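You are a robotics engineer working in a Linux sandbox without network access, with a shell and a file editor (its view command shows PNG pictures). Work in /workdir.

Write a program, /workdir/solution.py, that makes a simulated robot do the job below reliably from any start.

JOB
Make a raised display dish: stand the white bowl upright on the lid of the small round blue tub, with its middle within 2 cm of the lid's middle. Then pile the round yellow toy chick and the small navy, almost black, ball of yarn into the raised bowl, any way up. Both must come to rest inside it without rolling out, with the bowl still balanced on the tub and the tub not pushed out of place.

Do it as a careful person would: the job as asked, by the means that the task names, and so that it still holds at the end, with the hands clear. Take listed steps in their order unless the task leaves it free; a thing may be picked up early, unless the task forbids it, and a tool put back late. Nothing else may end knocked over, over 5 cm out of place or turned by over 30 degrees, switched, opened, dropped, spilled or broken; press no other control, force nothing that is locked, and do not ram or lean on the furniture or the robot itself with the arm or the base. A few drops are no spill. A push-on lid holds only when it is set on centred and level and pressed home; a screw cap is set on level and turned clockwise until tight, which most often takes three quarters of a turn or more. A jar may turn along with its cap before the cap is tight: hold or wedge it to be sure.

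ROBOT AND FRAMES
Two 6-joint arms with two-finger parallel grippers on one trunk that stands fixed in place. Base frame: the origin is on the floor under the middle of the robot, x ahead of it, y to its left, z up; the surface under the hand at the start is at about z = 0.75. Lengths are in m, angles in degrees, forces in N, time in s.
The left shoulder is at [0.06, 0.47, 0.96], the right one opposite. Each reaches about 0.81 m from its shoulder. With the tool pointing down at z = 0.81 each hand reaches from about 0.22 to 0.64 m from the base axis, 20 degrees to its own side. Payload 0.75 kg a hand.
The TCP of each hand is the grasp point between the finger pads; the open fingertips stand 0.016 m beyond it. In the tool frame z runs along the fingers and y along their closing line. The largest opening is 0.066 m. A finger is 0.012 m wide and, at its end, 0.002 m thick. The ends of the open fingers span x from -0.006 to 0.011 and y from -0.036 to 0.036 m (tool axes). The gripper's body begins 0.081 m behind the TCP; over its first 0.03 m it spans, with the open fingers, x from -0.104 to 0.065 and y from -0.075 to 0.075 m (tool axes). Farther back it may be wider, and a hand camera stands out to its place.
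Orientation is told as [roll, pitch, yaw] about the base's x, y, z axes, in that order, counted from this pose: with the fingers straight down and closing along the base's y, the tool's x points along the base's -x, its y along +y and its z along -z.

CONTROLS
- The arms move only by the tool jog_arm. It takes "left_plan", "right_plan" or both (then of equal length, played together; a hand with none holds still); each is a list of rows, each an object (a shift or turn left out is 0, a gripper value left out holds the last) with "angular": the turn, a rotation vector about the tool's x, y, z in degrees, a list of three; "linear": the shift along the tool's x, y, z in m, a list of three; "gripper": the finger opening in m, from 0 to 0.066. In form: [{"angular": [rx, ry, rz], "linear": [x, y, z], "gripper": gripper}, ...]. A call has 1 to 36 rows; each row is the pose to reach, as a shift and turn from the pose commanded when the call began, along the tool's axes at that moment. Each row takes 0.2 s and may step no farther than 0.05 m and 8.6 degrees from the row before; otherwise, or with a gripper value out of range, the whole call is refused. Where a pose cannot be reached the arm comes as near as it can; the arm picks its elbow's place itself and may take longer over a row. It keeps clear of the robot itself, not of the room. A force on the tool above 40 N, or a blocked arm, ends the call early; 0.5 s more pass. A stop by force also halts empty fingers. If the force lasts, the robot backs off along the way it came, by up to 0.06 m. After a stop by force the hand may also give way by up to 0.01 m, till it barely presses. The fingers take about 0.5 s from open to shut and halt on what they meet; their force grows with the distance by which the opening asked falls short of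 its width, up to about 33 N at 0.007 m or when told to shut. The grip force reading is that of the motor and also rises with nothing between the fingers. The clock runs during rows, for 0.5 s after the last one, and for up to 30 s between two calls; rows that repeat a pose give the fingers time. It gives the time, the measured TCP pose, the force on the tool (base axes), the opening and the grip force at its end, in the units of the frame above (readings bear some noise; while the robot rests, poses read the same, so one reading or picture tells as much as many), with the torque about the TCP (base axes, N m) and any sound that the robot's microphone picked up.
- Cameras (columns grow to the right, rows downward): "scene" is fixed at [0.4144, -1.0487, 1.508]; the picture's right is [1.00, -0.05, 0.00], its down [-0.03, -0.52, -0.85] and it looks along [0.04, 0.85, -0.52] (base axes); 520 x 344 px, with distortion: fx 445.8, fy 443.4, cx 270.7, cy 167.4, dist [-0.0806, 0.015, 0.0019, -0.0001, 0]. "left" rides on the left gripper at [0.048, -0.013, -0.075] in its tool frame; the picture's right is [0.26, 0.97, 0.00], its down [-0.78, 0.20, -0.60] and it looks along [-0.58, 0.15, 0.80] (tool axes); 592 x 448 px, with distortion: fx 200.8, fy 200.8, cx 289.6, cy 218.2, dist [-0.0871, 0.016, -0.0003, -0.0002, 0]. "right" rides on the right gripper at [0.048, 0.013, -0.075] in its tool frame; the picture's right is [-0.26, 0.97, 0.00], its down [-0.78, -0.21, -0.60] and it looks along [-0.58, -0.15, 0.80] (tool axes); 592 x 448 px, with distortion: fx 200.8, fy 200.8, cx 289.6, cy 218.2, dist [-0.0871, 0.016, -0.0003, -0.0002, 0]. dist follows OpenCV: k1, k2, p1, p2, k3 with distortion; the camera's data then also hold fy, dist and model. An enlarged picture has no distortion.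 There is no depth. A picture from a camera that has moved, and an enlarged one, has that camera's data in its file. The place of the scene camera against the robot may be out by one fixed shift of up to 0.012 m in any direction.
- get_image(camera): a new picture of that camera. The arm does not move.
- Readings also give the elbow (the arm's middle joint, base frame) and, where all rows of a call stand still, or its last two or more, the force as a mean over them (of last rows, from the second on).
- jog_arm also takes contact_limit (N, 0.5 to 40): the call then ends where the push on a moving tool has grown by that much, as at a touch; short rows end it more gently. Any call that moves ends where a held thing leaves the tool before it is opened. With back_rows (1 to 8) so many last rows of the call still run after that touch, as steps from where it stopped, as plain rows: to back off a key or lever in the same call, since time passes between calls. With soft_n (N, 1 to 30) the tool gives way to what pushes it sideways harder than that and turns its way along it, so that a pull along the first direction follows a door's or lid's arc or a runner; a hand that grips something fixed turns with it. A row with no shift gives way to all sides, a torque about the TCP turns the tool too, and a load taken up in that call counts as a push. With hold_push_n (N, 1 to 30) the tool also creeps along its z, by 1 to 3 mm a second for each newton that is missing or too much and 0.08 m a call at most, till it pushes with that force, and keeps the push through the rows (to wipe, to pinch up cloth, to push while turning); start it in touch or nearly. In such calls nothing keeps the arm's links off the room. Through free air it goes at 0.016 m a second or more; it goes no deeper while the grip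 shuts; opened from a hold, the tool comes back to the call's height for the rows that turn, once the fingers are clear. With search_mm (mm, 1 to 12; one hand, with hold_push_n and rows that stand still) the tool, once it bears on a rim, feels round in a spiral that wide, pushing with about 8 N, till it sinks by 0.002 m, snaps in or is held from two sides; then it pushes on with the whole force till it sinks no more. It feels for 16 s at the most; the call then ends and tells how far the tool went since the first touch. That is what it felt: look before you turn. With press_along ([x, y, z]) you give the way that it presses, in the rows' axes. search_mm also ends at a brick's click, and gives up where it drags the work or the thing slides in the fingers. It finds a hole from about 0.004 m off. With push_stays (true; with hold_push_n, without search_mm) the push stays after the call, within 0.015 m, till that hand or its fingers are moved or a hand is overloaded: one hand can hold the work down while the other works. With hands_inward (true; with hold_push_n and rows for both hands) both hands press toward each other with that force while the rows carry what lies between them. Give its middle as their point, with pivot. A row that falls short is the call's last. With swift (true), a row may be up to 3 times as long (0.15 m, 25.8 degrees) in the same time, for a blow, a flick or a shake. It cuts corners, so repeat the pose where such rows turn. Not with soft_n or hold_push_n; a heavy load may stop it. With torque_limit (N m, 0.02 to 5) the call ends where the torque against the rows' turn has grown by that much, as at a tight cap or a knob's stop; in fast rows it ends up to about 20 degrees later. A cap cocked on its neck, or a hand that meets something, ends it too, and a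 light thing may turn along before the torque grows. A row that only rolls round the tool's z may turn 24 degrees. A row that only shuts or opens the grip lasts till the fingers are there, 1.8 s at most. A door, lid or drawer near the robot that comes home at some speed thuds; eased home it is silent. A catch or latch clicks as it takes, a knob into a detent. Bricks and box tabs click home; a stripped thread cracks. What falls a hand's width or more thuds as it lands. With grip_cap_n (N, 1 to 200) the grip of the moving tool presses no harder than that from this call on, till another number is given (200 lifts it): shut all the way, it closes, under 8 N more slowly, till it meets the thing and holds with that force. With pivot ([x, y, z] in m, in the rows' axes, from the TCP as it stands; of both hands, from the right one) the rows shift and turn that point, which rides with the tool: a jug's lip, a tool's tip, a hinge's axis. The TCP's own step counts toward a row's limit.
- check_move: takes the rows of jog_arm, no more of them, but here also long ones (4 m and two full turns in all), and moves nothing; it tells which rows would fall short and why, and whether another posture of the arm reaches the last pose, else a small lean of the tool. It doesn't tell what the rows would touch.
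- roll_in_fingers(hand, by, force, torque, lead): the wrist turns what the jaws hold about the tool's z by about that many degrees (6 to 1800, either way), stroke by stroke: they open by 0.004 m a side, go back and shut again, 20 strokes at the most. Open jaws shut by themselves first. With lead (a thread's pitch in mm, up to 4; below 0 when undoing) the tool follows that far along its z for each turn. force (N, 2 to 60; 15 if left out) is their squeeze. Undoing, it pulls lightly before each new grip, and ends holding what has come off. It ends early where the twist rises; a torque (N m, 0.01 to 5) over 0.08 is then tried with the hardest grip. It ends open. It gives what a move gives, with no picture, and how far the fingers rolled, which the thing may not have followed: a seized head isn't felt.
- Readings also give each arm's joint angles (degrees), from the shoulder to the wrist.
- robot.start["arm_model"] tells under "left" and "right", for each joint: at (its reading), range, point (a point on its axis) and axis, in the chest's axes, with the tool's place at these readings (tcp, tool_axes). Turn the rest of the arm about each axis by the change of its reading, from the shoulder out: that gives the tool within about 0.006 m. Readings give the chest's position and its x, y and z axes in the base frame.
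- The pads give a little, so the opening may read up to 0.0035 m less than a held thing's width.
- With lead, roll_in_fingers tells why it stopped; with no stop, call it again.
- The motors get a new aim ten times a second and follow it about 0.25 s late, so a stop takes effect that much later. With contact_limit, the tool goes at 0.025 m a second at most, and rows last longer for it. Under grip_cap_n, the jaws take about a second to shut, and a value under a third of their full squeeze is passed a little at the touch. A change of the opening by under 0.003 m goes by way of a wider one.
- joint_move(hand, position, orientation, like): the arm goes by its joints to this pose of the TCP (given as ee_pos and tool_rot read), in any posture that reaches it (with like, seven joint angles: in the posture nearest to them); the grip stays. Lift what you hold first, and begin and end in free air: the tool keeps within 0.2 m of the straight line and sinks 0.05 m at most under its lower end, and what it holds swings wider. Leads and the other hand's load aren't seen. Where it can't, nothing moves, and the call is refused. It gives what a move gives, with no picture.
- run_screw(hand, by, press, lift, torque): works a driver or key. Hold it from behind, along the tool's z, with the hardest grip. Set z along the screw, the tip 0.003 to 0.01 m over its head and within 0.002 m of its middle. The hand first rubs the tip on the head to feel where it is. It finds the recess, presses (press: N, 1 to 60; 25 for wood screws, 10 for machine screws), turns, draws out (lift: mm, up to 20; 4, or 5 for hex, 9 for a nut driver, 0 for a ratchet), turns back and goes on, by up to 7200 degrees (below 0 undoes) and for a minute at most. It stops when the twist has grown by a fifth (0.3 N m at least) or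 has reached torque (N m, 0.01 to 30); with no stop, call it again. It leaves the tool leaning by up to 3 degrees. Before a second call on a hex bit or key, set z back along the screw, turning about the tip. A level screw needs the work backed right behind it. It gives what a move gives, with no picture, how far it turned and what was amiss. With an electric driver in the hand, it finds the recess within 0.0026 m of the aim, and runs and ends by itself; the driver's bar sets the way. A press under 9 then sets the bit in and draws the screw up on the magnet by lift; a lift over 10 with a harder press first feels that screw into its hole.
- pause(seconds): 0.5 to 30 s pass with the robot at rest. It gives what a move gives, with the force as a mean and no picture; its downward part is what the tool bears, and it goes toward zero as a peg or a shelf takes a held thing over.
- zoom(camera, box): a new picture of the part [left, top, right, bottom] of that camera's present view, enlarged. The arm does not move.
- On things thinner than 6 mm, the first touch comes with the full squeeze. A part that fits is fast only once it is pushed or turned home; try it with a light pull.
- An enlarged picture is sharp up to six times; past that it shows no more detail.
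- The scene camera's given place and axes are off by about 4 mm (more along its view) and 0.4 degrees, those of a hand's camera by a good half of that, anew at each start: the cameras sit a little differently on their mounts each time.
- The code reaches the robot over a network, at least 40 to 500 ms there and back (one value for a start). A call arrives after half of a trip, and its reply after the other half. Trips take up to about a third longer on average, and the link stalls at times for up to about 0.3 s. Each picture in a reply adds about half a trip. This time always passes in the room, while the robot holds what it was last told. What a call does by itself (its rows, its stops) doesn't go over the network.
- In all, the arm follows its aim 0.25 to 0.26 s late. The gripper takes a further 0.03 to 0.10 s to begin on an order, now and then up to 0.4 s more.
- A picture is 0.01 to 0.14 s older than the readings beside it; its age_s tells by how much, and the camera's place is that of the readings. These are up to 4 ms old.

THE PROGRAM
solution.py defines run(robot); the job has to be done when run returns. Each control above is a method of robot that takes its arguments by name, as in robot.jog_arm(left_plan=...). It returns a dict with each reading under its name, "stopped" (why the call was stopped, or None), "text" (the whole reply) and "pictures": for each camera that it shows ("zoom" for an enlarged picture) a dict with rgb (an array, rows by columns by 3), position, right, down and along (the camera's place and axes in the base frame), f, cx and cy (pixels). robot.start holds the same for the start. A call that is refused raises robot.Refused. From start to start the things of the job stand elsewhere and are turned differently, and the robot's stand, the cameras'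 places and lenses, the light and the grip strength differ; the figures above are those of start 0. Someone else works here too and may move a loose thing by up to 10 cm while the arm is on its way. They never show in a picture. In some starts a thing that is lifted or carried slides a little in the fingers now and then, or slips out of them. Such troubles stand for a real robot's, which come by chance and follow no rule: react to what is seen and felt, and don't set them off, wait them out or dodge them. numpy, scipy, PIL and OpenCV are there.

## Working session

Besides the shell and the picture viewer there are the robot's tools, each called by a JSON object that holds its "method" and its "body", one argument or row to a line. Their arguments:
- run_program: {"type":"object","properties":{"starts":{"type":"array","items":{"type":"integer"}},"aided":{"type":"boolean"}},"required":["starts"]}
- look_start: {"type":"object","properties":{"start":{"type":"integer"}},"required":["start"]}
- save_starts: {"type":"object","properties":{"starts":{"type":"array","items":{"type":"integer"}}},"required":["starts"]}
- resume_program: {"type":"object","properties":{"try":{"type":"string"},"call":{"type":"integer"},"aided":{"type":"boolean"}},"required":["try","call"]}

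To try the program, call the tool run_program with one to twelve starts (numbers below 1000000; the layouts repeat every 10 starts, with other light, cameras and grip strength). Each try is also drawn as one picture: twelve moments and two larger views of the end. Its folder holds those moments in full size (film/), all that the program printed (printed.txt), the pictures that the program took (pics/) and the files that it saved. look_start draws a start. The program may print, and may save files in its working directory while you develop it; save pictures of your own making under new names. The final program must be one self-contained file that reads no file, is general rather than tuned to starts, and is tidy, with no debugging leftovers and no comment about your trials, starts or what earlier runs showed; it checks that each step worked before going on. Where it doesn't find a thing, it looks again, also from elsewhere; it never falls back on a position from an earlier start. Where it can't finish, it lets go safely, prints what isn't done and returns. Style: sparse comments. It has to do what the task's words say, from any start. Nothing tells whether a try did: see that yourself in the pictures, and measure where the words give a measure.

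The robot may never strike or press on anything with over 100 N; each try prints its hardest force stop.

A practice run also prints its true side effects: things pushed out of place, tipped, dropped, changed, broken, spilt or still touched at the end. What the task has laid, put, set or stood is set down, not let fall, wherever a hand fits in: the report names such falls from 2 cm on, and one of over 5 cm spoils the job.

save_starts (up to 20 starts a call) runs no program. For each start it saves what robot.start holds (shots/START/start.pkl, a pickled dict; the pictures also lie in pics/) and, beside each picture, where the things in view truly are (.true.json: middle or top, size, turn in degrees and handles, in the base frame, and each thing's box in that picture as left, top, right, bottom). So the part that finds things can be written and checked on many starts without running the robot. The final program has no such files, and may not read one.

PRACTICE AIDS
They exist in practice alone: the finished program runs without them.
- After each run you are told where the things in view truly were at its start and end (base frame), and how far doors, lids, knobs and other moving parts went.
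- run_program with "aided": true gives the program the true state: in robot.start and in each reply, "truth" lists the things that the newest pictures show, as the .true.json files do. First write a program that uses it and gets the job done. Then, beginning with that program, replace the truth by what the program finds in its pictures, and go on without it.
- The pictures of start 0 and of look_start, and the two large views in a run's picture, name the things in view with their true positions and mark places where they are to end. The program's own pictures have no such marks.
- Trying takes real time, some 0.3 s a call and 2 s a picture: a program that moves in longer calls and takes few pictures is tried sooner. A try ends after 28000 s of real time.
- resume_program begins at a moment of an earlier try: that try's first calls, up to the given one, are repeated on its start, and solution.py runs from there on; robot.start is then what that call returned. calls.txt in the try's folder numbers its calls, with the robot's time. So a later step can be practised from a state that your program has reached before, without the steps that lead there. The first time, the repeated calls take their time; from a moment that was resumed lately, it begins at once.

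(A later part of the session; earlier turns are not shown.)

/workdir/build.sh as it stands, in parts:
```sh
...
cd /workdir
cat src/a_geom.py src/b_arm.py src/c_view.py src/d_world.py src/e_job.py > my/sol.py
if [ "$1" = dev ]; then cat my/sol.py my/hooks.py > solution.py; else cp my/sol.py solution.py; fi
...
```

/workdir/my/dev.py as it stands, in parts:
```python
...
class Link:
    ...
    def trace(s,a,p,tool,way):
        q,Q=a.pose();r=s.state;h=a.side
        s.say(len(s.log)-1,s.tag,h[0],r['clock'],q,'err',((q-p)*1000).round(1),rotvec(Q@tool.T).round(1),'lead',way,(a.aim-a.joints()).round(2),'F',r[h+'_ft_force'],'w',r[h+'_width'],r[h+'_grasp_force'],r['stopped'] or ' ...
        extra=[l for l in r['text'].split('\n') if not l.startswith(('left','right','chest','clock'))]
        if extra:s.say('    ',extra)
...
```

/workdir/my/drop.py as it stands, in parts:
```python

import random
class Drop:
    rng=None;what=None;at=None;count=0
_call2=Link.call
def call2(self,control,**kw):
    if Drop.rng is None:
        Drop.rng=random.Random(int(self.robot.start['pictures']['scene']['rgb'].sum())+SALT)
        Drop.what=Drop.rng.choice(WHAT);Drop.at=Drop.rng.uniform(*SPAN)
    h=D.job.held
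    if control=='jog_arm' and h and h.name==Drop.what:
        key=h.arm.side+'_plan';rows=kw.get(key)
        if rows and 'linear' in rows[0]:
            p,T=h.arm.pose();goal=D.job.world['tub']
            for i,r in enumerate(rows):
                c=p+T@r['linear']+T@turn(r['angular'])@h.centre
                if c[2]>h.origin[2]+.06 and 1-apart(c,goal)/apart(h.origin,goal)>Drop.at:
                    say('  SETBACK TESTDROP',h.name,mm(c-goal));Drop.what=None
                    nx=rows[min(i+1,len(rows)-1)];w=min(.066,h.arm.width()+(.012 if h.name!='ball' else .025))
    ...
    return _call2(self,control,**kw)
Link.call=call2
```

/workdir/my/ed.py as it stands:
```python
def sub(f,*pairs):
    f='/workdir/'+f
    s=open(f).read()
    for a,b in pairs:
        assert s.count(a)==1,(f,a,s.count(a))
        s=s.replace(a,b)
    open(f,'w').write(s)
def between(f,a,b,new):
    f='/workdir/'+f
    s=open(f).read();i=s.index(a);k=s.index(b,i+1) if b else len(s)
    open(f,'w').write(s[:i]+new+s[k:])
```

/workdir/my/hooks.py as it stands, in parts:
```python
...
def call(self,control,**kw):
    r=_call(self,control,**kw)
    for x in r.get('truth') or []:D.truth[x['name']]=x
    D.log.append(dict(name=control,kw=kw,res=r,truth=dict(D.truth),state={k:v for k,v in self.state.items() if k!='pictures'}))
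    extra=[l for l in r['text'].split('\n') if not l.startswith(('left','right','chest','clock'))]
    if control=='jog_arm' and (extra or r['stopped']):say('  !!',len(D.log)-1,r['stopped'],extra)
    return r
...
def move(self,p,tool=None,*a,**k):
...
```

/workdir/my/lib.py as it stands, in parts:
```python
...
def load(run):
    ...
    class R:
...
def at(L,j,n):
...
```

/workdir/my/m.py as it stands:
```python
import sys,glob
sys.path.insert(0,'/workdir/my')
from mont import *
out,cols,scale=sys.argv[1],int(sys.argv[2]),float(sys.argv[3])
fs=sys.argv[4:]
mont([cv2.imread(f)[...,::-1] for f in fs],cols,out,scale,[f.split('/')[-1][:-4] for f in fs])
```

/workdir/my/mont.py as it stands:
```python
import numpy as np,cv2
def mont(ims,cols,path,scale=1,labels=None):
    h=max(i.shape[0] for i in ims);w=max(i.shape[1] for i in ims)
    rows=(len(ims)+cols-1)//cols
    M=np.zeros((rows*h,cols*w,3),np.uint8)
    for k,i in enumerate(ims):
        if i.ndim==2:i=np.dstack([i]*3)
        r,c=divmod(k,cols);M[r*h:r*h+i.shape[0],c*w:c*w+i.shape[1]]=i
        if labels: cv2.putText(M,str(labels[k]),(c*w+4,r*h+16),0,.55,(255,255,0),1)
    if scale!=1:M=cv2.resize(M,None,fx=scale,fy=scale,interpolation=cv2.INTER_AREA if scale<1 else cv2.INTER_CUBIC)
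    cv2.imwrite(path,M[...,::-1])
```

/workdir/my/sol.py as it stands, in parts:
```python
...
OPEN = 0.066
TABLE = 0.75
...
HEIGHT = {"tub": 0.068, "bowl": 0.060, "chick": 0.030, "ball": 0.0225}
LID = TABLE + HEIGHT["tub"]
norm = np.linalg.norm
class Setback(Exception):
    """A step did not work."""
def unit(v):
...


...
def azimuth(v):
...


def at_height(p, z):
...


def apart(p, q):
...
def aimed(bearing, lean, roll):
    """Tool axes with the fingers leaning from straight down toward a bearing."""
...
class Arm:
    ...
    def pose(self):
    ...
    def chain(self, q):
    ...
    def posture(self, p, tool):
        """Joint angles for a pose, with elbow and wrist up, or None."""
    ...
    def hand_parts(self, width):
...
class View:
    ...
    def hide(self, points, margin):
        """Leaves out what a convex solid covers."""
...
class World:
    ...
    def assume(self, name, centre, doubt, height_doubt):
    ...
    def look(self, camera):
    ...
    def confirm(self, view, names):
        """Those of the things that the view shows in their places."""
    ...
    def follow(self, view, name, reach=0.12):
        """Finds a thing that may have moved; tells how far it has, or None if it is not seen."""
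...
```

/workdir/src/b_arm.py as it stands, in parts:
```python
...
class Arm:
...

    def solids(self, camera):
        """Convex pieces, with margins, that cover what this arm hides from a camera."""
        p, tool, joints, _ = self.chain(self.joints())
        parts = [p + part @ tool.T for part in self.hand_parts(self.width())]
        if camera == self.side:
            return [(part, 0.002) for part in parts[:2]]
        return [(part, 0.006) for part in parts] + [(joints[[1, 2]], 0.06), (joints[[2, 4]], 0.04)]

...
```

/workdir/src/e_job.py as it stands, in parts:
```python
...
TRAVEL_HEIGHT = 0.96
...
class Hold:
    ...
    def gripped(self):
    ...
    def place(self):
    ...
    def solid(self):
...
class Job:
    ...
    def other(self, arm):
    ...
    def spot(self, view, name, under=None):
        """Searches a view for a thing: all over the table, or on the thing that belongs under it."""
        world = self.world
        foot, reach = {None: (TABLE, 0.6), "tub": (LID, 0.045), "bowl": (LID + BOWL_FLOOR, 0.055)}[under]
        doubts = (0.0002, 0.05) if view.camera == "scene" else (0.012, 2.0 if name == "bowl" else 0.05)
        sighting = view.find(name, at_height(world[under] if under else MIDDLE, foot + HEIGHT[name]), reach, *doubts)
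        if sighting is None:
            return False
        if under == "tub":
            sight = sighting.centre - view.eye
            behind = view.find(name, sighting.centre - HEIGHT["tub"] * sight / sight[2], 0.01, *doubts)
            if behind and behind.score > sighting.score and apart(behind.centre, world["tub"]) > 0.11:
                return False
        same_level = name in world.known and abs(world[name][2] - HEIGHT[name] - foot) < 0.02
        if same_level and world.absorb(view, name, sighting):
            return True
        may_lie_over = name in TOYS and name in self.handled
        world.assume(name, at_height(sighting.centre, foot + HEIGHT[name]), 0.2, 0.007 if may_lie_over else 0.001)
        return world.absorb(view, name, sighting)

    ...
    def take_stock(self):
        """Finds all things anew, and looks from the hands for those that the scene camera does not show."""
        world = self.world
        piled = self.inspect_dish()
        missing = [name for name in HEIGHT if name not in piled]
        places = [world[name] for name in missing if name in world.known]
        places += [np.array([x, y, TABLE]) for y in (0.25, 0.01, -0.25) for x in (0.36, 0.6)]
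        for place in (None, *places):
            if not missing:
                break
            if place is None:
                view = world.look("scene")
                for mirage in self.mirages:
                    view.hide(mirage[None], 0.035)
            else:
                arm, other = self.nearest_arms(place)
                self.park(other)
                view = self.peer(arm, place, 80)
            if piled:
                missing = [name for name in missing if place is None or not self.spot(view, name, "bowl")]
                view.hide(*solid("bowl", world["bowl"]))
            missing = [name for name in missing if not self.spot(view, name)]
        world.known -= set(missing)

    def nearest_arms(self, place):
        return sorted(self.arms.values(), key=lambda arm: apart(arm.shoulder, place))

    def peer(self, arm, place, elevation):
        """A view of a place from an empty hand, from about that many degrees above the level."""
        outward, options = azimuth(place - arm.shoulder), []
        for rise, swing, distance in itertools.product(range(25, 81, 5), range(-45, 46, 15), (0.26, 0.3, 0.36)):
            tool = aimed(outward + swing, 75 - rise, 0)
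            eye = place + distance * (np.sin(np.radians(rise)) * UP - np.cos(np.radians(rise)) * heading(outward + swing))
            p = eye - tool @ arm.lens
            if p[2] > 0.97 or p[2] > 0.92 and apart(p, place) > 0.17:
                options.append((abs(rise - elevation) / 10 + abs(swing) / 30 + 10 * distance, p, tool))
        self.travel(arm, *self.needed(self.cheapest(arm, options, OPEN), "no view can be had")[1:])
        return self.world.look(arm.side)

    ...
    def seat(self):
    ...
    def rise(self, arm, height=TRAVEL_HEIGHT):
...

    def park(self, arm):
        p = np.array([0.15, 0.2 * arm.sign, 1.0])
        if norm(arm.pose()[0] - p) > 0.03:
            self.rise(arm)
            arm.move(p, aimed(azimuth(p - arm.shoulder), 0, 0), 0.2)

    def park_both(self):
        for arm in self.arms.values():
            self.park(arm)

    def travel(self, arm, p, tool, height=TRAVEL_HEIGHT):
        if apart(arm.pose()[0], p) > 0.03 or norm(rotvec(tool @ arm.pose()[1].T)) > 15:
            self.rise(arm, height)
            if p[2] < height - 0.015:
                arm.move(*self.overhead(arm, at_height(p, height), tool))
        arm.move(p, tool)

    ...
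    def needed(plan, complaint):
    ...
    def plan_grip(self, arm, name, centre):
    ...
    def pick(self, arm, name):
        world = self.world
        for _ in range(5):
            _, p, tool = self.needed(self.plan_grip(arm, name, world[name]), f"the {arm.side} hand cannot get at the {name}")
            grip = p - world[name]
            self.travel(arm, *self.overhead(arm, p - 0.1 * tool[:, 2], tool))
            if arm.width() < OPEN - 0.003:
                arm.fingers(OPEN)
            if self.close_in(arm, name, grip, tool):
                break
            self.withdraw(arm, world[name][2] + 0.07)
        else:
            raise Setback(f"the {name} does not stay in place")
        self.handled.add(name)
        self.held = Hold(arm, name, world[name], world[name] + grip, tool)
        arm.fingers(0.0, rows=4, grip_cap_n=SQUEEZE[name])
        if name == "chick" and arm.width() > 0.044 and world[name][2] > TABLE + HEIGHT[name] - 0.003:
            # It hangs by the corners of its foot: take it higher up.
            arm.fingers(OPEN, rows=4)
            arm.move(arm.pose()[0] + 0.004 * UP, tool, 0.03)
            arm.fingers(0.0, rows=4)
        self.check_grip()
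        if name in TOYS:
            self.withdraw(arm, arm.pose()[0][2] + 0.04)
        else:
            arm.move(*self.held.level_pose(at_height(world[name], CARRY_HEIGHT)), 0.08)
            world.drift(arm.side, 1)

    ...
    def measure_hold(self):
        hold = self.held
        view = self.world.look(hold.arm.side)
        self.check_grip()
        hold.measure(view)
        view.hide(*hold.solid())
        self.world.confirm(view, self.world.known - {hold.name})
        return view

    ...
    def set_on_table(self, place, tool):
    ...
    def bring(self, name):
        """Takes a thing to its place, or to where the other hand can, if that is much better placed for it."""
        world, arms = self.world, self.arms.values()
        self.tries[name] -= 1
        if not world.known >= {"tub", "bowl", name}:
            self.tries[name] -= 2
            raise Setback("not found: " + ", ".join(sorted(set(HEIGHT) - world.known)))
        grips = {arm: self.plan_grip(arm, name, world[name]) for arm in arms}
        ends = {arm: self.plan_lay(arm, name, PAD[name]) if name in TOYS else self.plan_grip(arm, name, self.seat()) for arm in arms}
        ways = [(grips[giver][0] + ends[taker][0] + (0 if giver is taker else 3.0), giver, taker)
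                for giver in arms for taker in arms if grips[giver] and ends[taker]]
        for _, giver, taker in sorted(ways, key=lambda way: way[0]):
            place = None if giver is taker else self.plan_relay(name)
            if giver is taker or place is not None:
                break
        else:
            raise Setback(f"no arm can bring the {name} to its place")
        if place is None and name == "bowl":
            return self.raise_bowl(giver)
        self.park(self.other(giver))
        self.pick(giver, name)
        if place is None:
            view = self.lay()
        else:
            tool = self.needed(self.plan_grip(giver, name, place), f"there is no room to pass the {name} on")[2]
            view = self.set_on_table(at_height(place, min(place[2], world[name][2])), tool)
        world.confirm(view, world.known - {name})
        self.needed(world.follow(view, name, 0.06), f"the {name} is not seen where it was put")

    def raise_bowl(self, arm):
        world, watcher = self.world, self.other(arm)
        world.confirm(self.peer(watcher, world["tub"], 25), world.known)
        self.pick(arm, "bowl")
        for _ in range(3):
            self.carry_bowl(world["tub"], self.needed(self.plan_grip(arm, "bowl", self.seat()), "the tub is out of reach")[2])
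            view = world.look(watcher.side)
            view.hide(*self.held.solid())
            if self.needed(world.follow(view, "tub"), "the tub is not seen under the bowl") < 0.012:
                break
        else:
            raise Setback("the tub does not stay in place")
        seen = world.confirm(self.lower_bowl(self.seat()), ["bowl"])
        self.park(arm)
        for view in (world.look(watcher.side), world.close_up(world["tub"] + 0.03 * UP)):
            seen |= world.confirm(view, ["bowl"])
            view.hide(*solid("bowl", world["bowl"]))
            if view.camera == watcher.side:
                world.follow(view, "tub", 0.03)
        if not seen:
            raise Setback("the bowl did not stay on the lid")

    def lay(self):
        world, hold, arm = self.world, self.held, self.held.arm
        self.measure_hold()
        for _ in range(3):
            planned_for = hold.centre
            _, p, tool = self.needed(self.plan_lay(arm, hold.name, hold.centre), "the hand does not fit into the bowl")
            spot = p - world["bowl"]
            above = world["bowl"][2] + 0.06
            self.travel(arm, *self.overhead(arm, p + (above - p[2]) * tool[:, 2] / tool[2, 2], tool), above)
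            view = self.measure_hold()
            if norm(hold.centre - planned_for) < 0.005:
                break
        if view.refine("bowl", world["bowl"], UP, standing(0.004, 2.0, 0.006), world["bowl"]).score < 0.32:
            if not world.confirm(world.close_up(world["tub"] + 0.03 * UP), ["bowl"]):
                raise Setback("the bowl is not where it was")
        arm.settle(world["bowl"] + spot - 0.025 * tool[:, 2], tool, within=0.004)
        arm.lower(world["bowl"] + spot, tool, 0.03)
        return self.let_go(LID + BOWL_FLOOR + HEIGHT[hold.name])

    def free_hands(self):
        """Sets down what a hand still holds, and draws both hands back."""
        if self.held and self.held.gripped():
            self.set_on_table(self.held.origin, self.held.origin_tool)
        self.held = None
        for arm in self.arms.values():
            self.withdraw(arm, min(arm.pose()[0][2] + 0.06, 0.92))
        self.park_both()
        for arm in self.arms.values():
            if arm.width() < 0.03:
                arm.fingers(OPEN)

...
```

```bash
cd /workdir && grep -A42 TESTDROP runs/015_start33/trace.txt | grep -v "chick ok" | cut -c1-135; tail -22 runs/015_start33/trace.txt | cut -c1-135; ls runs/015_start33 | grep scene | tr '\n' ' '; python3 my/m.py /tmp/a.png 3 0.85 $(ls runs/015_start33/dbg_0[23]*.jpg | head -4) $(ls runs/015_start33/dbg_1[34]*.jpg | tail -2)
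```

```text
  SETBACK TESTDROP bowl [23 -78 96]
  SETBACK the right arm was stopped: test
16 MOVE raise_bowl/carry_bowl r 36.6 [305 -89 910] err [-5 -29 3] lean 19 F [5.3 13.0 -2.6] w 0.0
17 MOVE free_hands/withdraw r 38.0 [304 -89 935] err [2 1 15] lean 21 F [3.6 7.6 -6.6] w 0.0
18 MOVE park/rise l 39.6 [304 181 961] err [-1 -0 1] lean 49 F [3.7 -3.1 -6.9] w 0.066
19 MOVE park_both/park l 44.2 [151 200 1000] err [1 -0 0] lean 1 F [1.4 0.3 -9.8] w 0.066
20 MOVE park/rise r 45.8 [302 -91 960] err [-1 -2 0] lean 21 F [1.3 1.6 -9.6] w 0.0
21 MOVE park_both/park r 49.0 [149 -203 1001] err [-1 -3 1] lean 1 F [5.8 13.7 1.4] w 0.0
22 GRIP r 50.6 [148 -204 1001] (0.066,) w 0.0657 0.0 F [4.0 11.3 -1.0]
23 LOOK take_stock/inspect_dish scene
24 LOOK take_stock scene
25 MOVE peer/travel l 56.2 [348 43 991] err [2 2 -1] lean 5 F [-15.0 20.6 -7.3] w 0.066
26 LOOK take_stock/peer left
      tub REJ 0.69 1.00 inn [-23 78 3] -> [353 5 818]  TRUE err [18 -75 0] tilt 0
      tub ok 0.69 1.00 inn [0 0 3] -> [331 83 818]  TRUE err [-4 3 0] tilt 0
      bowl REJ 0.89 0.80 inn [25 128 9] -> [349 -205 810] [-0.0 0.4] TRUE err [-29 -122 -0] tilt 0
      bowl ok 0.89 0.80 inn [0 0 10] -> [375 -79 810] [-0.0 0.4] TRUE err [-3 4 -0] tilt 0
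      ball ok 1.00 1.00 inn [5 2 1] -> [387 156 772]  TRUE err [-8 0 -0] tilt 45
27 MOVE peer/travel r 63.2 [186 -33 974] err [4 -1 14] lean 51 F [1.4 -13.9 -0.6] w 0.0657
28 MOVE peer/travel r 64.8 [183 -32 936] err [1 0 3] lean 51 F [-0.8 1.9 5.8] w 0.0657
29 LOOK raise_bowl/peer right
      tub ok 0.97 1.00 inn [1 -0 -4] -> [327 82 818]  TRUE err [-8 2 -0] tilt 0
      bowl ok 0.92 1.00 inn [-3 1 1] -> [372 -81 810] [-0.9 0.9] TRUE err [-6 2 0] tilt 0
30 MOVE pick/travel l 69.8 [278 -27 950] err [2 -1 -10] lean 18 F [8.7 -23.0 2.3] w 0.066
31 MOVE pick/travel l 71.6 [277 -31 900] err [1 -5 10] lean 20 F [0.7 -2.2 13.1] w 0.066
32 LOOK close_in/watch left
      bowl ok 0.90 0.92 inn [-1 -3 3] -> [371 -80 810] [-0.4 0.9] TRUE err [-7 3 0] tilt 0
33 MOVE pick/close_in l 74.7 [285 -48 884] err [-2 -15 35] lean 23 F [-11.1 25.8 23.4] w 0.066
  !! 34 stopped in row 6 (left hand): the force on the tool passed its limit at 40 N (the readings are from after the stop) (hand on th
  SETBACK the left arm was stopped: stopped in row 6 (left hand): the force on the tool passed its limit at 40 N (the readings are from
34 MOVE pick/close_in l 76.6 [283 -47 877] err [-5 -13 29] lean 22 F [2.6 -6.7 1.3] w 0.066
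  !! 35 None ['stops so far: 1, the hardest at 40 N']
35 MOVE free_hands/withdraw l 78.6 [268 -30 913] err [-2 5 -7] lean 21 F [5.1 -15.5 -3.5] w 0.066
  !! 36 None ['stops so far: 1, the hardest at 40 N']
36 MOVE free_hands/withdraw r 80.2 [180 -55 901] err [5 -8 -19] lean 45 F [1.0 13.8 -4.2] w 0.0657
  !! 37 None ['stops so far: 1, the hardest at 40 N']
37 MOVE park/rise l 82.0 [267 -19 929] err [-1 10 -31] lean 18 F [0.8 -1.2 -23.7] w 0.066
  !! 38 None ['stops so far: 1, the hardest at 40 N']
38 MOVE park_both/park l 85.8 [149 202 1012] err [-1 2 12] lean 3 F [3.8 -13.9 2.6] w 0.066
  !! 39 None ['stops so far: 1, the hardest at 40 N']
39 MOVE park/rise r 87.8 [182 -62 952] err [3 -7 -8] lean 45 F [-0.2 0.9 -10.0] w 0.0657
138 GRIP l 308.0 [314 99 860] (0.058,) w 0.0582 0.1 F [2.8 -3.8 0.4]
  !! 139 None ['stops so far: 1, the hardest at 40 N']
139 MOVE let_go/withdraw l 310.4 [316 98 932] err [2 -1 1] lean 0 F [-0.7 0.6 -9.3] w 0.0582
140 LOOK lay/let_go left
      LET GO ball true shift [-1 2 -8] tilt 29 25 to tub [-12 21 30] tub [335 80 818]
      bowl ok 0.78 0.70 inn [-1 1 1] -> [326 80 878] [-0.3 -0.0] TRUE err [-9 3 0] tilt 0
      chick ok 0.76 1.00 inn [0 -4 -0] -> [335 64 856]  TRUE err [-9 5 -3] tilt 12
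      ball ok 0.89 1.00 inn [0 4 3] -> [315 107 849]  TRUE err [-8 6 1] tilt 25
  !! 141 None ['stops so far: 1, the hardest at 40 N']
141 MOVE park/rise l 312.7 [316 100 960] err [-0 0 0] lean 0 F [-0.7 0.9 -9.3] w 0.0582
  !! 142 None ['stops so far: 1, the hardest at 40 N']
142 MOVE park_both/park l 315.2 [153 201 1006] err [3 1 6] lean 1 F [5.5 -13.1 2.1] w 0.0582
143 LOOK take_stock/inspect_dish scene
  !! 144 None ['stops so far: 1, the hardest at 40 N']
144 MOVE peer/travel l 318.9 [335 95 994] err [1 1 -1] lean 5 F [-14.2 17.9 -7.3] w 0.0582
145 LOOK inspect_dish/peer left
      bowl ok 0.87 0.82 inn [-1 2 2] -> [326 81 878] [-0.4 -0.1] TRUE err [-9 4 0] tilt 0
      chick ok 0.76 1.00 inn [-1 -0 -2] -> [335 64 856]  TRUE err [-9 5 -3] tilt 12
      ball ok 0.87 1.00 inn [0 0 1] -> [316 106 849]  TRUE err [-7 5 0] tilt 25
  !! 146 None ['stops so far: 1, the hardest at 40 N']
146 MOVE park_both/park l 322.5 [148 200 1002] err [-2 -0 2] lean 0 F [5.5 -11.8 4.1] w 0.0582
END {'tub': '[326 84 818]', 'chick': '[335 64 856]', 'bowl': '[327 81 878]', 'ball': '[316 106 849]'} [0.5 -0.4 0.7 -1.0 1.6 -1.5] [-0.
dbg_000_scene.jpg dbg_023_scene.jpg dbg_024_scene.jpg dbg_041_scene.jpg dbg_042_scene.jpg dbg_046_scene.jpg dbg_047_scene.jpg dbg_054_scene.jpg dbg_055_scene.jpg dbg_096_scene.jpg dbg_143_scene.jpg 
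```

View /tmp/a.png

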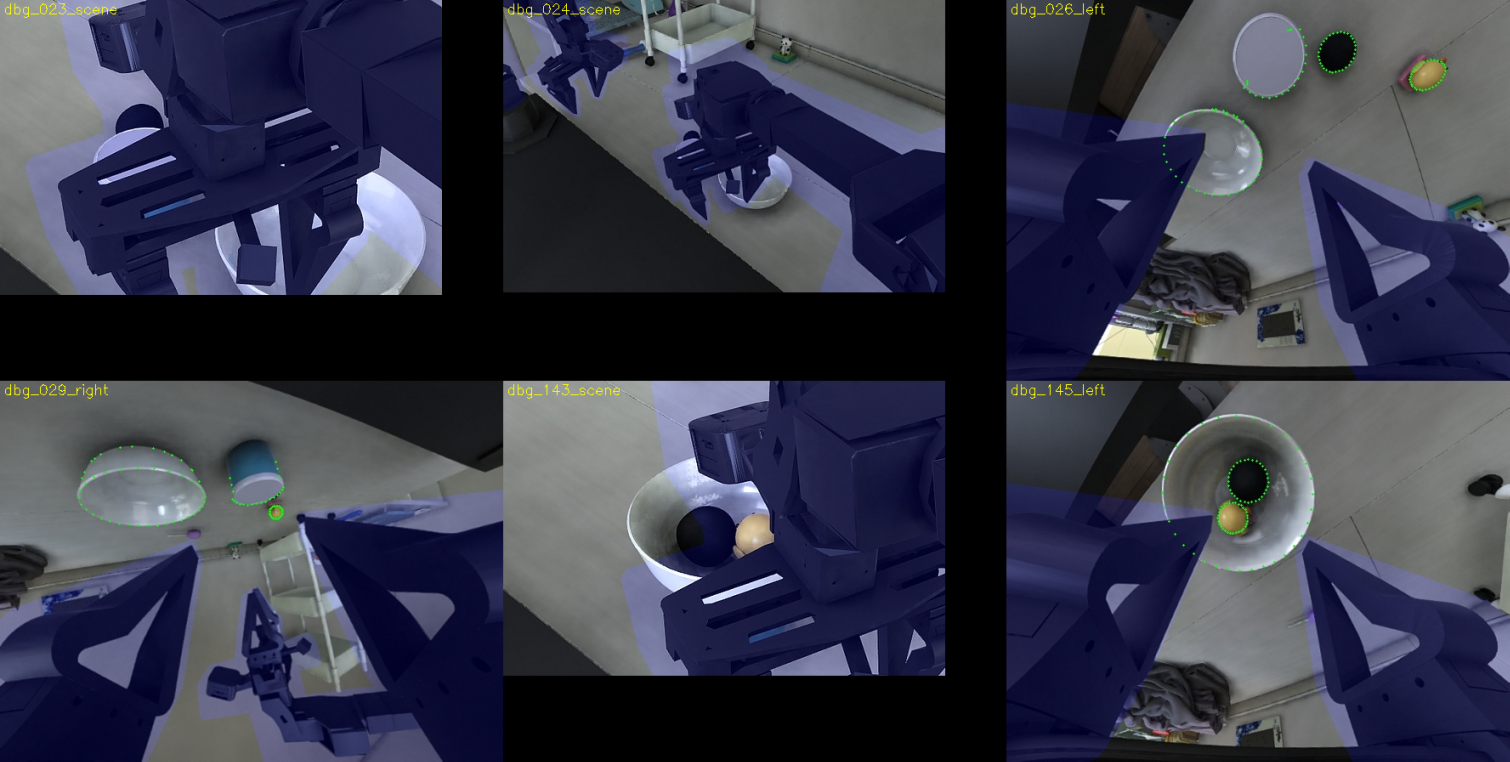

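```bash
cd /workdir && cat > /tmp/q.py <<'E'
import sys;sys.path.insert(0,'/workdir/my')
from lib import *
import re
def body(self,p,tool):
    hand = p + np.vstack(self.hand_parts(OPEN))[::5] @ tool.T
    return np.vstack([hand, np.linspace(p - self.HAND * tool[:, 2], self.shoulder, 8)])
for s in range(20,30):
    r=f'014_start{s}';L,j=load(r);w=j.world;tr=open(f'runs/{r}/trace.txt').read()
    ns=[int(x) for x in re.findall(r'^(\d+) GRIP r',tr,re.M)[:2]];o=[]
    for n in ns:
        at(L,j,n);a,b=[body(A,*A.pose()) for A in j.arms.values()];o.append(apart(a[:,None],b).min());o.append(norm(a[:,None]-b,axis=-1).min())
    eye=np.array(w.scene['position']);res=[]
    for A in j.arms.values():
        for P in ([.15,.2],[.25,.27],[.32,.38],[.33,.5]):
            p=np.array([P[0],P[1]*A.sign,1.]);T=aimed(azimuth(p-A.shoulder),0,0);q=A.posture(p,T)
            J=A.chain(q)[2];pts=np.vstack([np.linspace(p,J[4],6),np.linspace(J[4],J[2],6),np.linspace(J[2],J[1],6)])
            res.append(min(norm(np.cross(pts-eye,unit(w[n]-eye)),axis=1).min() for n in HEIGHT))
    print(s,np.array(o)*100,eye*100,np.array(res)*100,A.shoulder*100)
E
python3 /tmp/q.py
```

```text
20 [28.8 28.8 14.7 15.3] [ 83.3 -47.3 149.7] [36.9 31.5 33.8 41.4 42.1 32.8 28.7 34. ] [  6. -47.  96.]
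21 [33.3 33.3 17.4 17.8] [ 86.  -31.9 148.8] [25.9 19.6 23.  31.9 35.2 27.3 26.3 34.4] [  6. -47.  96.]
22 [31.1 31.1 14.2 15.1] [ 72.4 -66.3 140.1] [39.9 36.1 39.  46.  38.6 30.8 27.1 29.1] [  6. -47.  96.]
23 [19.6 19.7 17.1 17.6] [ 67.8  36.5 153.7] [29.6 22.2 22.4 31.4 26.2 21.1 25.8 35. ] [  6. -47.  96.]
24 [27.9 28.  17.7 18.3] [ 54.4  47.7 160.1] [22.7 11.9  9.7 17.5 28.1 21.6 24.  32. ] [  6. -47.  96.]
25 [29.4 29.6 13.8 14.4] [ 80.  -61.9 132. ] [28.7 25.1 29.3 36.2 28.1 19.9 12.8 16. ] [  6. -47.  96.]
26 [25.1 25.1 16.2 16.9] [ 68.2 -59.9 145.2] [31.8 27.8 26.5 31.5 28.  21.7 20.9 26. ] [  6. -47.  96.]
27 [27.3 27.3 16.7 17.4] [ 63.5 -64.1 154.6] [40.3 40.8 41.7 48.2 28.1 19.8 17.4 16.6] [  6. -47.  96.]
28 [25.4 25.5 17.1 17.6] [ 81.8 -51.2 143.2] [29.9 23.2 24.8 31.7 31.2 22.4 18.2 24.6] [  6. -47.  96.]
29 [24.  24.  15.7 16.1] [ 91.6 -10.  155.1] [35.4 32.7 36.1 45.7 40.5 34.3 32.1 38.9] [  6. -47.  96.]
```

```bash
cd /workdir && cat > /tmp/e.py <<'E'
import sys;sys.path.insert(0,'/workdir/my')
from ed import *
sub('src/b_arm.py',
("    def solids(self, camera):",'''    def body(self, p, tool):
        """A few points on the hand and along the arm."""
        hand = p + np.vstack(self.hand_parts(OPEN))[::7] @ tool.T
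        return np.vstack([hand, np.linspace(p - self.HAND * tool[:, 2], self.shoulder, 8)])

    def solids(self, camera):'''))
sub('src/e_job.py',
("""        if sighting is None:
            return False
        if under == "tub":
""","""        if sighting is None:
            return False
        if name in world.known and not under and sighting.score < 0.5 + min(0.25, 0.8 * apart(sighting.centre, world[name])):
            return False
        if under == "tub":
"""),
("        world.known -= set(missing)\n","        world.known -= set(missing)\n        self.park_both()\n"),
("def peer(self, arm, place, elevation):","def peer(self, arm, place, elevation, avoid=None):"),
("""                options.append((abs(rise - elevation) / 10 + abs(swing) / 30 + 10 * distance, p, tool))
""","""                crowding = 0 if avoid is None else max(0, 0.1 - apart(arm.body(p, tool)[:, None], avoid).min())
                options.append((abs(rise - elevation) / 10 + abs(swing) / 30 + 10 * distance + 100 * crowding, p, tool))
"""),
("range(-45, 46, 15), (0.26, 0.3, 0.36))","range(-45, 46, 15), (0.26, 0.3, 0.36, 0.42))"),
("""            grip = p - world[name]
""","""            other = self.other(arm)
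            if apart(arm.body(p, tool)[:, None], other.body(*other.pose())).min() < 0.04:
                raise Setback("the other arm is in the way")
            grip = p - world[name]
"""),
("""        world.confirm(self.peer(watcher, world["tub"], 25), world.known)
""","""        swept = np.vstack([arm.body(*self.plan_grip(arm, "bowl", place)[1:]) for place in (world["bowl"], self.seat())])
        world.confirm(self.peer(watcher, world["tub"], 25, swept), world.known)
"""),
("""            view = world.look(watcher.side)
            view.hide(*self.held.solid())
            if self.needed(world.follow(view, "tub"), "the tub is not seen under the bowl") < 0.012:
                break
""","""            if self.tub_shift(watcher) < 0.012:
                break
"""),
("""    def lay(self):""",'''    def tub_shift(self, watcher):
        for camera in (watcher.side, "scene"):
            view = self.world.look(camera)
            view.hide(*self.held.solid())
            shift = self.world.follow(view, "tub")
            if shift is not None:
                return shift
        raise Setback("the tub is not seen under the bowl")

    def lay(self):'''),
("""        if self.held and self.held.gripped():
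            self.set_on_table(self.held.origin, self.held.origin_tool)
        self.held = None
""","""        hold = self.held
        if hold and hold.gripped():
            self.set_on_table(hold.origin, hold.origin_tool)
        elif hold:
            self.world.assume(hold.name, at_height(hold.place(), TABLE + HEIGHT[hold.name]), 0.2, 0.007)
            self.held = None
"""),
("""        else:
            raise Setback(f"no arm can bring""","""        else:
            self.mirages.append(world[name])
            raise Setback(f"no arm can bring"""),
)
E
python3 /tmp/e.py && cat > /tmp/q.py <<'E'
import sys;sys.path.insert(0,'/workdir/my')
from lib import *
L,j=load('014_start20');w=j.world;Lf,R=j.arms.values()
w.assume('tub',np.array([.56,-.03,LID]),.01,.01)
p=np.array([.15,.2,1.]);B=Lf.body(p,aimed(azimuth(p-Lf.shoulder),0,0))
for x in(.22,.25,.29,.33):
    o=[]
    for y in(-.05,0,.05,.1,.15,.19):
        pl=j.plan_grip(R,'ball',np.array([x,y,.772]))
        b=R.body(*pl[1:]);b2=R.body(at_height(pl[1],.96),pl[2])
        o.append('%.0f/%.0f'%(apart(b[:,None],B).min()*100,norm(b2[:,None]-B,axis=-1).min()*100))
    print(x,o)
E
./build.sh dev; python3 /tmp/q.py
```

```text
1253 solution.pyTraceback (most recent call last):
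  File "/tmp/q.py", line 10, in <module>
    b=R.body(*pl[1:]);b2=R.body(at_height(pl[1],.96),pl[2])
              ~~^^^^
TypeError: 'NoneType' object is not subscriptable
```

```bash
cd /workdir && sed -i "s/^        b=R.body/        if pl is None:o.append('-');continue\n        b=R.body/" /tmp/q.py && python3 /tmp/q.py
```

```text
0.22 ['9/11', '4/7', '1/5', '1/2', '0/1', '-']
0.25 ['10/12', '6/8', '2/4', '1/1', '1/1', '-']
0.29 ['10/13', '5/9', '2/7', '2/6', '1/7', '2/5']
0.33 ['11/14', '8/12', '6/10', '4/8', '3/5', '2/4']
```

```bash
cd /workdir && cat > /tmp/e.py <<'E'
import sys;sys.path.insert(0,'/workdir/my')
from ed import *
sub('src/b_arm.py',
("    def solids(self, camera):",'''    def room(self, p, tool, points):
        return apart(self.body(p, tool)[:, None], points).min()

    def solids(self, camera):'''))
sub('src/e_job.py',
("max(0, 0.1 - apart(arm.body(p, tool)[:, None], avoid).min())","max(0, 0.1 - arm.room(p, tool, avoid))"),
("""            other = self.other(arm)
            if apart(arm.body(p, tool)[:, None], other.body(*other.pose())).min() < 0.04:
                raise Setback("the other arm is in the way")
""",""),
("""    def park(self, arm):
        p = np.array([0.15, 0.2 * arm.sign, 1.0])
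        if norm(arm.pose()[0] - p) > 0.03:
            self.rise(arm)
            arm.move(p, aimed(azimuth(p - arm.shoulder), 0, 0), 0.2)
""","""    def park(self, arm, others_pose=None):
        other = self.other(arm)
        for p in np.array([[0.15, 0.2 * arm.sign, 1.0], [0.32, 0.45 * arm.sign, 1.0]]):
            tool = aimed(azimuth(p - arm.shoulder), 0, 0)
            if arm.room(p, tool, other.body(*(others_pose or other.pose()))) > 0.05:
                break
        if norm(arm.pose()[0] - p) > 0.03:
            self.rise(arm)
            arm.move(p, tool, 0.2)
"""),
("""        for arm in self.arms.values():
            self.park(arm)
""","""        for arm in sorted(self.arms.values(), key=lambda arm: arm.sign * arm.pose()[0][1]):
            self.park(arm)
"""),
("""    def travel(self, arm, p, tool, height=TRAVEL_HEIGHT):
""","""    def travel(self, arm, p, tool, height=TRAVEL_HEIGHT):
        other = self.other(arm)
        if arm.room(p, tool, other.body(*other.pose())) < 0.05:
            self.park(other, (p, tool))
"""),
)
E
python3 /tmp/e.py; sed -i "s/if not l.startswith(('left','right','chest','clock'))/if not l.startswith(('left','right','chest','clock','stops so'))/" my/hooks.py; ./build.sh dev && (echo; echo "SALT=1;WHAT=['chick','ball'];SPAN=(-0.1,0.85)"; cat my/drop.py) >> solution.py
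```

```text
1260 solution.py
```

{"method": "run_program", "body": {
  "starts": [40,41,42,43,44,45,47,48],
  "aided": true
}}

```text
start 40: the program ran to its end; ended at 144 s after 70 calls; force stops 0; side effects: toy chick was dropped, not set down; yellow toy chick was let fall 7 cm into its place; picture: runs/016_start40/film.png
truly, at the start (base frame, m): white bowl middle [0.53, -0.232, 0.781], turned 18.0 degrees; blue tub lid middle [0.557, 0.015, 0.814], turned -146.0 degrees; yellow toy chick middle [0.579, 0.126, 0.774], turned -124.0 degrees; navy yarn ball middle [0.441, 0.164, 0.772], turned -75.0 degrees; blue tub middle [0.557, 0.015, 0.78], turned -146.0 degrees; slate grey hand towel middle [0.666, -0.573, 0.816], its own corners [[0.82, -0.529, 0.837], [0.468, -0.546, 0.735], [0.509, -0.687, 0.819], [0.839, -0.715, 0.753]], 26% lying open; purple toy tulip middle [0.69, -0.108, 0.767], turned -86.0 degrees
truly, at the end (base frame, m): white bowl middle [0.557, 0.017, 0.849], turned 58.0 degrees; blue tub lid middle [0.551, 0.018, 0.814], turned -147.0 degrees; yellow toy chick middle [0.539, 0.02, 0.85], turned -102.0 degrees; navy yarn ball middle [0.58, -0.004, 0.849], turned -116.0 degrees
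truly, parts that move: trolley castor turns from 0 (shut) to 360 (open) degrees: 0 at the start, 0 to 0 on the way, 0 at the end; trolley wheel turns from 0 (shut) to 360 (open) degrees: 0 at the start, 0 to 0 on the way, 0 at the end
Setback: the left arm was stopped: test
Done.

start 41: the program ran to its end; ended at 163 s after 88 calls; force stops 0; side effects: none; picture: runs/016_start41/film.png
truly, at the start (base frame, m): white bowl middle [0.445, -0.206, 0.781], turned -8.0 degrees; blue tub lid middle [0.356, 0.105, 0.814], turned 53.0 degrees; yellow toy chick middle [0.43, 0.227, 0.774], turned -94.0 degrees; navy yarn ball middle [0.298, 0.273, 0.772], turned 99.0 degrees; blue tub middle [0.356, 0.105, 0.78], turned 53.0 degrees; purple toy tulip middle [0.64, 0.06, 0.767], turned -86.0 degrees
truly, at the end (base frame, m): white bowl middle [0.35, 0.104, 0.849], turned 68.0 degrees; blue tub lid middle [0.356, 0.105, 0.814], turned 53.0 degrees; yellow toy chick middle [0.362, 0.092, 0.85], turned -28.0 degrees; navy yarn ball middle [0.333, 0.126, 0.847], turned 65.0 degrees; blue tub middle [0.356, 0.105, 0.78], turned 53.0 degrees
truly, parts that move: trolley castor turns from 0 (shut) to 360 (open) degrees: 0 at the start, 0 to 0 on the way, 0 at the end; trolley wheel turns from 0 (shut) to 360 (open) degrees: 0 at the start, 0 to 0 on the way, 0 at the end; trolley castor turns from 0 (shut) to 360 (open) degrees: 0 at the start, 0 to 0 on the way, 0 at the end; trolley wheel turns from 0 (shut) to 360 (open) degrees: 0 at the start, 0 to 0 on the way, 0 at the end; trolley castor turns from 0 (shut) to 360 (open) degrees: 0 at the start, 0 to 0 on the way, 0 at the end; trolley wheel turns from 0 (shut) to 360 (open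) degrees: 0 at the start, 0 to 0 on the way, 0 at the end
Setback: the left arm was stopped: test
Done.

start 42: the program ran to its end; ended at 493 s after 227 calls; force stops 0; side effects: toy chick was dropped, not set down; picture: runs/016_start42/film.png
truly, at the start (base frame, m): white bowl middle [0.55, -0.274, 0.781], turned -178.0 degrees; blue tub lid middle [0.583, 0.005, 0.814], turned -21.0 degrees; yellow toy chick middle [0.64, 0.189, 0.774], turned 16.0 degrees; navy yarn ball middle [0.456, 0.065, 0.772], turned -127.0 degrees; blue tub middle [0.583, 0.005, 0.78], turned -21.0 degrees
truly, at the end (base frame, m): white bowl middle [0.588, 0.009, 0.849], turned -125.0 degrees; blue tub lid middle [0.583, 0.006, 0.814], turned -22.0 degrees; yellow toy chick middle [0.843, 0.116, 0.77], turned 153.0 degrees; navy yarn ball middle [0.591, 0.007, 0.847], turned -125.0 degrees
truly, parts that move: top white drawer unit drawer slides from 0 (shut) to 475 (open) mm: 0 at the start, 0 to 0 on the way, 0 at the end; trolley castor turns from 0 (shut) to 360 (open) degrees: 0 at the start, 0 to 0 on the way, 0 at the end; trolley wheel turns from 0 (shut) to 360 (open) degrees: 0 at the start, 0 to 0 on the way, 0 at the end; trolley castor turns from 0 (shut) to 360 (open) degrees: 0 at the start, 0 to 0 on the way, 0 at the end; trolley wheel turns from 0 (shut) to 360 (open) degrees: 0 at the start, 0 to 0 on the way, 0 at the end; trolley castor turns from 0 (shut) to 360 (open) degrees: 0 at the start, 0 to 0 on the way, 0 at the end; trolley wheel turns from 0 (shut) to 360 (open) degrees: 0 at the start, 0 to 0 on the way, 0 at the end; trolley wheel turns from 0 (shut) to 360 (open) degrees: 0 at the start, 0 to 0 on the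 way, 0 at the end
Setback: the left arm was stopped: test
Setback: no arm can bring the chick to its place
Setback: no arm can bring the chick to its place
Setback: no arm can bring the chick to its place
Setback: no arm can bring the chick to its place
Setback: no arm can bring the chick to its place
Setback: no arm can bring the chick to its place
Setback: no arm can bring the chick to its place
Not done: the chick is not in the raised bowl

start 43: the program ran to its end; ended at 157 s after 86 calls; force stops 0; side effects: none; picture: runs/016_start43/film.png
truly, at the start (base frame, m): white bowl middle [0.353, -0.207, 0.781], turned 81.0 degrees; blue tub lid middle [0.36, 0.005, 0.814], turned -12.0 degrees; yellow toy chick middle [0.507, 0.243, 0.774], turned -162.0 degrees; navy yarn ball middle [0.395, 0.156, 0.772], turned -32.0 degrees; blue tub middle [0.36, 0.005, 0.78], turned -12.0 degrees
truly, at the end (base frame, m): white bowl middle [0.361, 0.004, 0.849], turned -177.0 degrees; blue tub lid middle [0.36, 0.005, 0.814], turned -12.0 degrees; yellow toy chick middle [0.372, -0.013, 0.853], turned 170.0 degrees; navy yarn ball middle [0.345, 0.028, 0.847], turned 147.0 degrees; blue tub middle [0.36, 0.005, 0.78], turned -12.0 degrees
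truly, parts that move: trolley castor turns from 0 (shut) to 360 (open) degrees: 0 at the start, 0 to 0 on the way, 0 at the end; trolley wheel turns from 0 (shut) to 360 (open) degrees: 0 at the start, 0 to 0 on the way, 0 at the end; top white drawer unit drawer slides from 0 (shut) to 475 (open) mm: 0 at the start, 0 to 0 on the way, 0 at the end; trolley castor turns from 0 (shut) to 360 (open) degrees: 0 at the start, 0 to 0 on the way, 0 at the end; trolley wheel turns from 0 (shut) to 360 (open) degrees: 0 at the start, 0 to 0 on the way, 0 at the end; trolley castor turns from 0 (shut) to 360 (open) degrees: 0 at the start, 0 to 0 on the way, 0 at the end; trolley wheel turns from 0 (shut) to 360 (open) degrees: 0 at the start, 0 to 0 on the way, 0 at the end
Setback: the left arm was stopped: test
Done.

start 44: the program ran to its end; ended at 182 s after 94 calls; force stops 0; side effects: none; picture: runs/016_start44/film.png
truly, at the start (base frame, m): white bowl middle [0.394, -0.25, 0.781], turned -110.0 degrees; blue tub lid middle [0.44, -0.013, 0.814], turned -88.0 degrees; yellow toy chick middle [0.413, 0.316, 0.774], turned 16.0 degrees; navy yarn ball middle [0.306, 0.229, 0.772], turned 123.0 degrees; blue tub middle [0.44, -0.013, 0.78], turned -88.0 degrees; purple toy tulip middle [0.541, 0.001, 0.767], turned -86.0 degrees
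truly, at the end (base frame, m): white bowl middle [0.437, -0.013, 0.849], turned 13.0 degrees; yellow toy chick middle [0.449, -0.027, 0.852], turned -15.0 degrees; navy yarn ball middle [0.419, 0.006, 0.847], turned 141.0 degrees; blue tub middle [0.44, -0.013, 0.78], turned -88.0 degrees
truly, parts that move: trolley castor turns from 0 (shut) to 360 (open) degrees: 0 at the start, 0 to 0 on the way, 0 at the end; trolley wheel turns from 0 (shut) to 360 (open) degrees: 0 at the start, 0 to 0 on the way, 0 at the end; trolley castor turns from 0 (shut) to 360 (open) degrees: 0 at the start, 0 to 0 on the way, 0 at the end; trolley wheel turns from 0 (shut) to 360 (open) degrees: 0 at the start, 0 to 0 on the way, 0 at the end; trolley castor turns from 0 (shut) to 360 (open) degrees: 0 at the start, 0 to 0 on the way, 0 at the end; trolley wheel turns from 0 (shut) to 360 (open) degrees: 0 at the start, 0 to 0 on the way, 0 at the end
Setback: the left arm was stopped: test
Done.

start 45: the program ran to its end; ended at 298 s after 157 calls; force stops 0; side effects: none; picture: runs/016_start45/film.png
truly, at the start (base frame, m): white bowl middle [0.324, -0.327, 0.781], turned 0.0 degrees; blue tub lid middle [0.562, -0.035, 0.814], turned -107.0 degrees; yellow toy chick middle [0.572, 0.138, 0.774], turned 74.0 degrees; navy yarn ball middle [0.334, 0.187, 0.772], turned 145.0 degrees; blue tub middle [0.562, -0.035, 0.78], turned -107.0 degrees
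truly, at the end (base frame, m): white bowl middle [0.565, -0.04, 0.849], turned 106.0 degrees; blue tub lid middle [0.562, -0.035, 0.814], turned -107.0 degrees; yellow toy chick middle [0.581, -0.017, 0.854], turned 102.0 degrees; navy yarn ball middle [0.545, -0.052, 0.847], turned 102.0 degrees
truly, parts that move: trolley castor turns from 0 (shut) to 360 (open) degrees: 0 at the start, 0 to 0 on the way, 0 at the end; trolley wheel turns from 0 (shut) to 360 (open) degrees: 0 at the start, 0 to 0 on the way, 0 at the end; top white drawer unit drawer slides from 0 (shut) to 475 (open) mm: 0 at the start, 0 to 0 on the way, 0 at the end; second white drawer unit drawer slides from 0 (shut) to 475 (open) mm: -0 at the start, -0 to -0 on the way, -0 at the end; trolley castor turns from 0 (shut) to 360 (open) degrees: 0 at the start, 0 to 0 on the way, 0 at the end; trolley wheel turns from 0 (shut) to 360 (open) degrees: 0 at the start, 0 to 0 on the way, 0 at the end; trolley castor turns from 0 (shut) to 360 (open) degrees: 0 at the start, 0 to 0 on the way, 0 at the end; trolley wheel turns from 0 (shut) to 360 (open) degrees: 0 at the start, 0 to 0 on the way, 0 at the end
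Setback: the right arm was stopped: test
Done.

start 47: the program ran to its end; ended at 250 s after 130 calls; force stops 0; side effects: none; picture: runs/016_start47/film.png
truly, at the start (base frame, m): white bowl middle [0.44, -0.387, 0.781], turned 175.0 degrees; blue tub lid middle [0.503, -0.122, 0.814], turned -177.0 degrees; yellow toy chick middle [0.559, 0.116, 0.774], turned -44.0 degrees; navy yarn ball middle [0.366, -0.05, 0.772], turned 143.0 degrees; blue tub middle [0.503, -0.122, 0.78], turned -177.0 degrees; purple toy tulip middle [0.69, -0.175, 0.767], turned -86.0 degrees; slate grey hand towel middle [0.666, -0.673, 0.816], its own corners [[0.82, -0.629, 0.837], [0.468, -0.646, 0.735], [0.509, -0.787, 0.819], [0.839, -0.815, 0.753]], 26% lying open
truly, at the end (base frame, m): white bowl middle [0.5, -0.118, 0.849], turned -114.0 degrees; yellow toy chick middle [0.509, -0.111, 0.844], turned 126.0 degrees; navy yarn ball middle [0.471, -0.139, 0.85], turned 137.0 degrees; blue tub middle [0.503, -0.122, 0.78], turned -177.0 degrees
truly, parts that move: trolley castor turns from 0 (shut) to 360 (open) degrees: 0 at the start, 0 to 0 on the way, 0 at the end; trolley wheel turns from 0 (shut) to 360 (open) degrees: 0 at the start, 0 to 0 on the way, 0 at the end; trolley castor turns from 0 (shut) to 360 (open) degrees: 0 at the start, 0 to 0 on the way, 0 at the end; trolley wheel turns from 0 (shut) to 360 (open) degrees: 0 at the start, 0 to 0 on the way, 0 at the end; trolley castor turns from 0 (shut) to 360 (open) degrees: 0 at the start, 0 to 0 on the way, 0 at the end; trolley wheel turns from 0 (shut) to 360 (open) degrees: 0 at the start, 0 to 0 on the way, 0 at the end
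Setback: the right arm was stopped: test
Done.

start 48: the program ran to its end; ended at 190 s after 96 calls; force stops 0; side effects: none; picture: runs/016_start48/film.png
truly, at the start (base frame, m): white bowl middle [0.393, -0.26, 0.781], turned -141.0 degrees; blue tub lid middle [0.399, -0.046, 0.814], turned -93.0 degrees; yellow toy chick middle [0.361, 0.272, 0.774], turned -156.0 degrees; navy yarn ball middle [0.333, 0.119, 0.772], turned -154.0 degrees; blue tub middle [0.399, -0.046, 0.78], turned -93.0 degrees; purple toy tulip middle [0.545, -0.049, 0.767], turned -86.0 degrees
truly, at the end (base frame, m): white bowl middle [0.401, -0.042, 0.849], turned -26.0 degrees; yellow toy chick middle [0.417, -0.06, 0.854], turned -179.0 degrees; navy yarn ball middle [0.386, -0.024, 0.847], turned 176.0 degrees; blue tub middle [0.399, -0.046, 0.78], turned -93.0 degrees
truly, parts that move: trolley castor turns from 0 (shut) to 360 (open) degrees: 0 at the start, 0 to 0 on the way, 0 at the end; trolley wheel turns from 0 (shut) to 360 (open) degrees: 0 at the start, 0 to 0 on the way, 0 at the end; trolley wheel turns from 0 (shut) to 360 (open) degrees: 0 at the start, 0 to 0 on the way, 0 at the end; trolley wheel turns from 0 (shut) to 360 (open) degrees: 0 at the start, 0 to 0 on the way, 0 at the end
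Setback: the left arm was stopped: test
Done.
```

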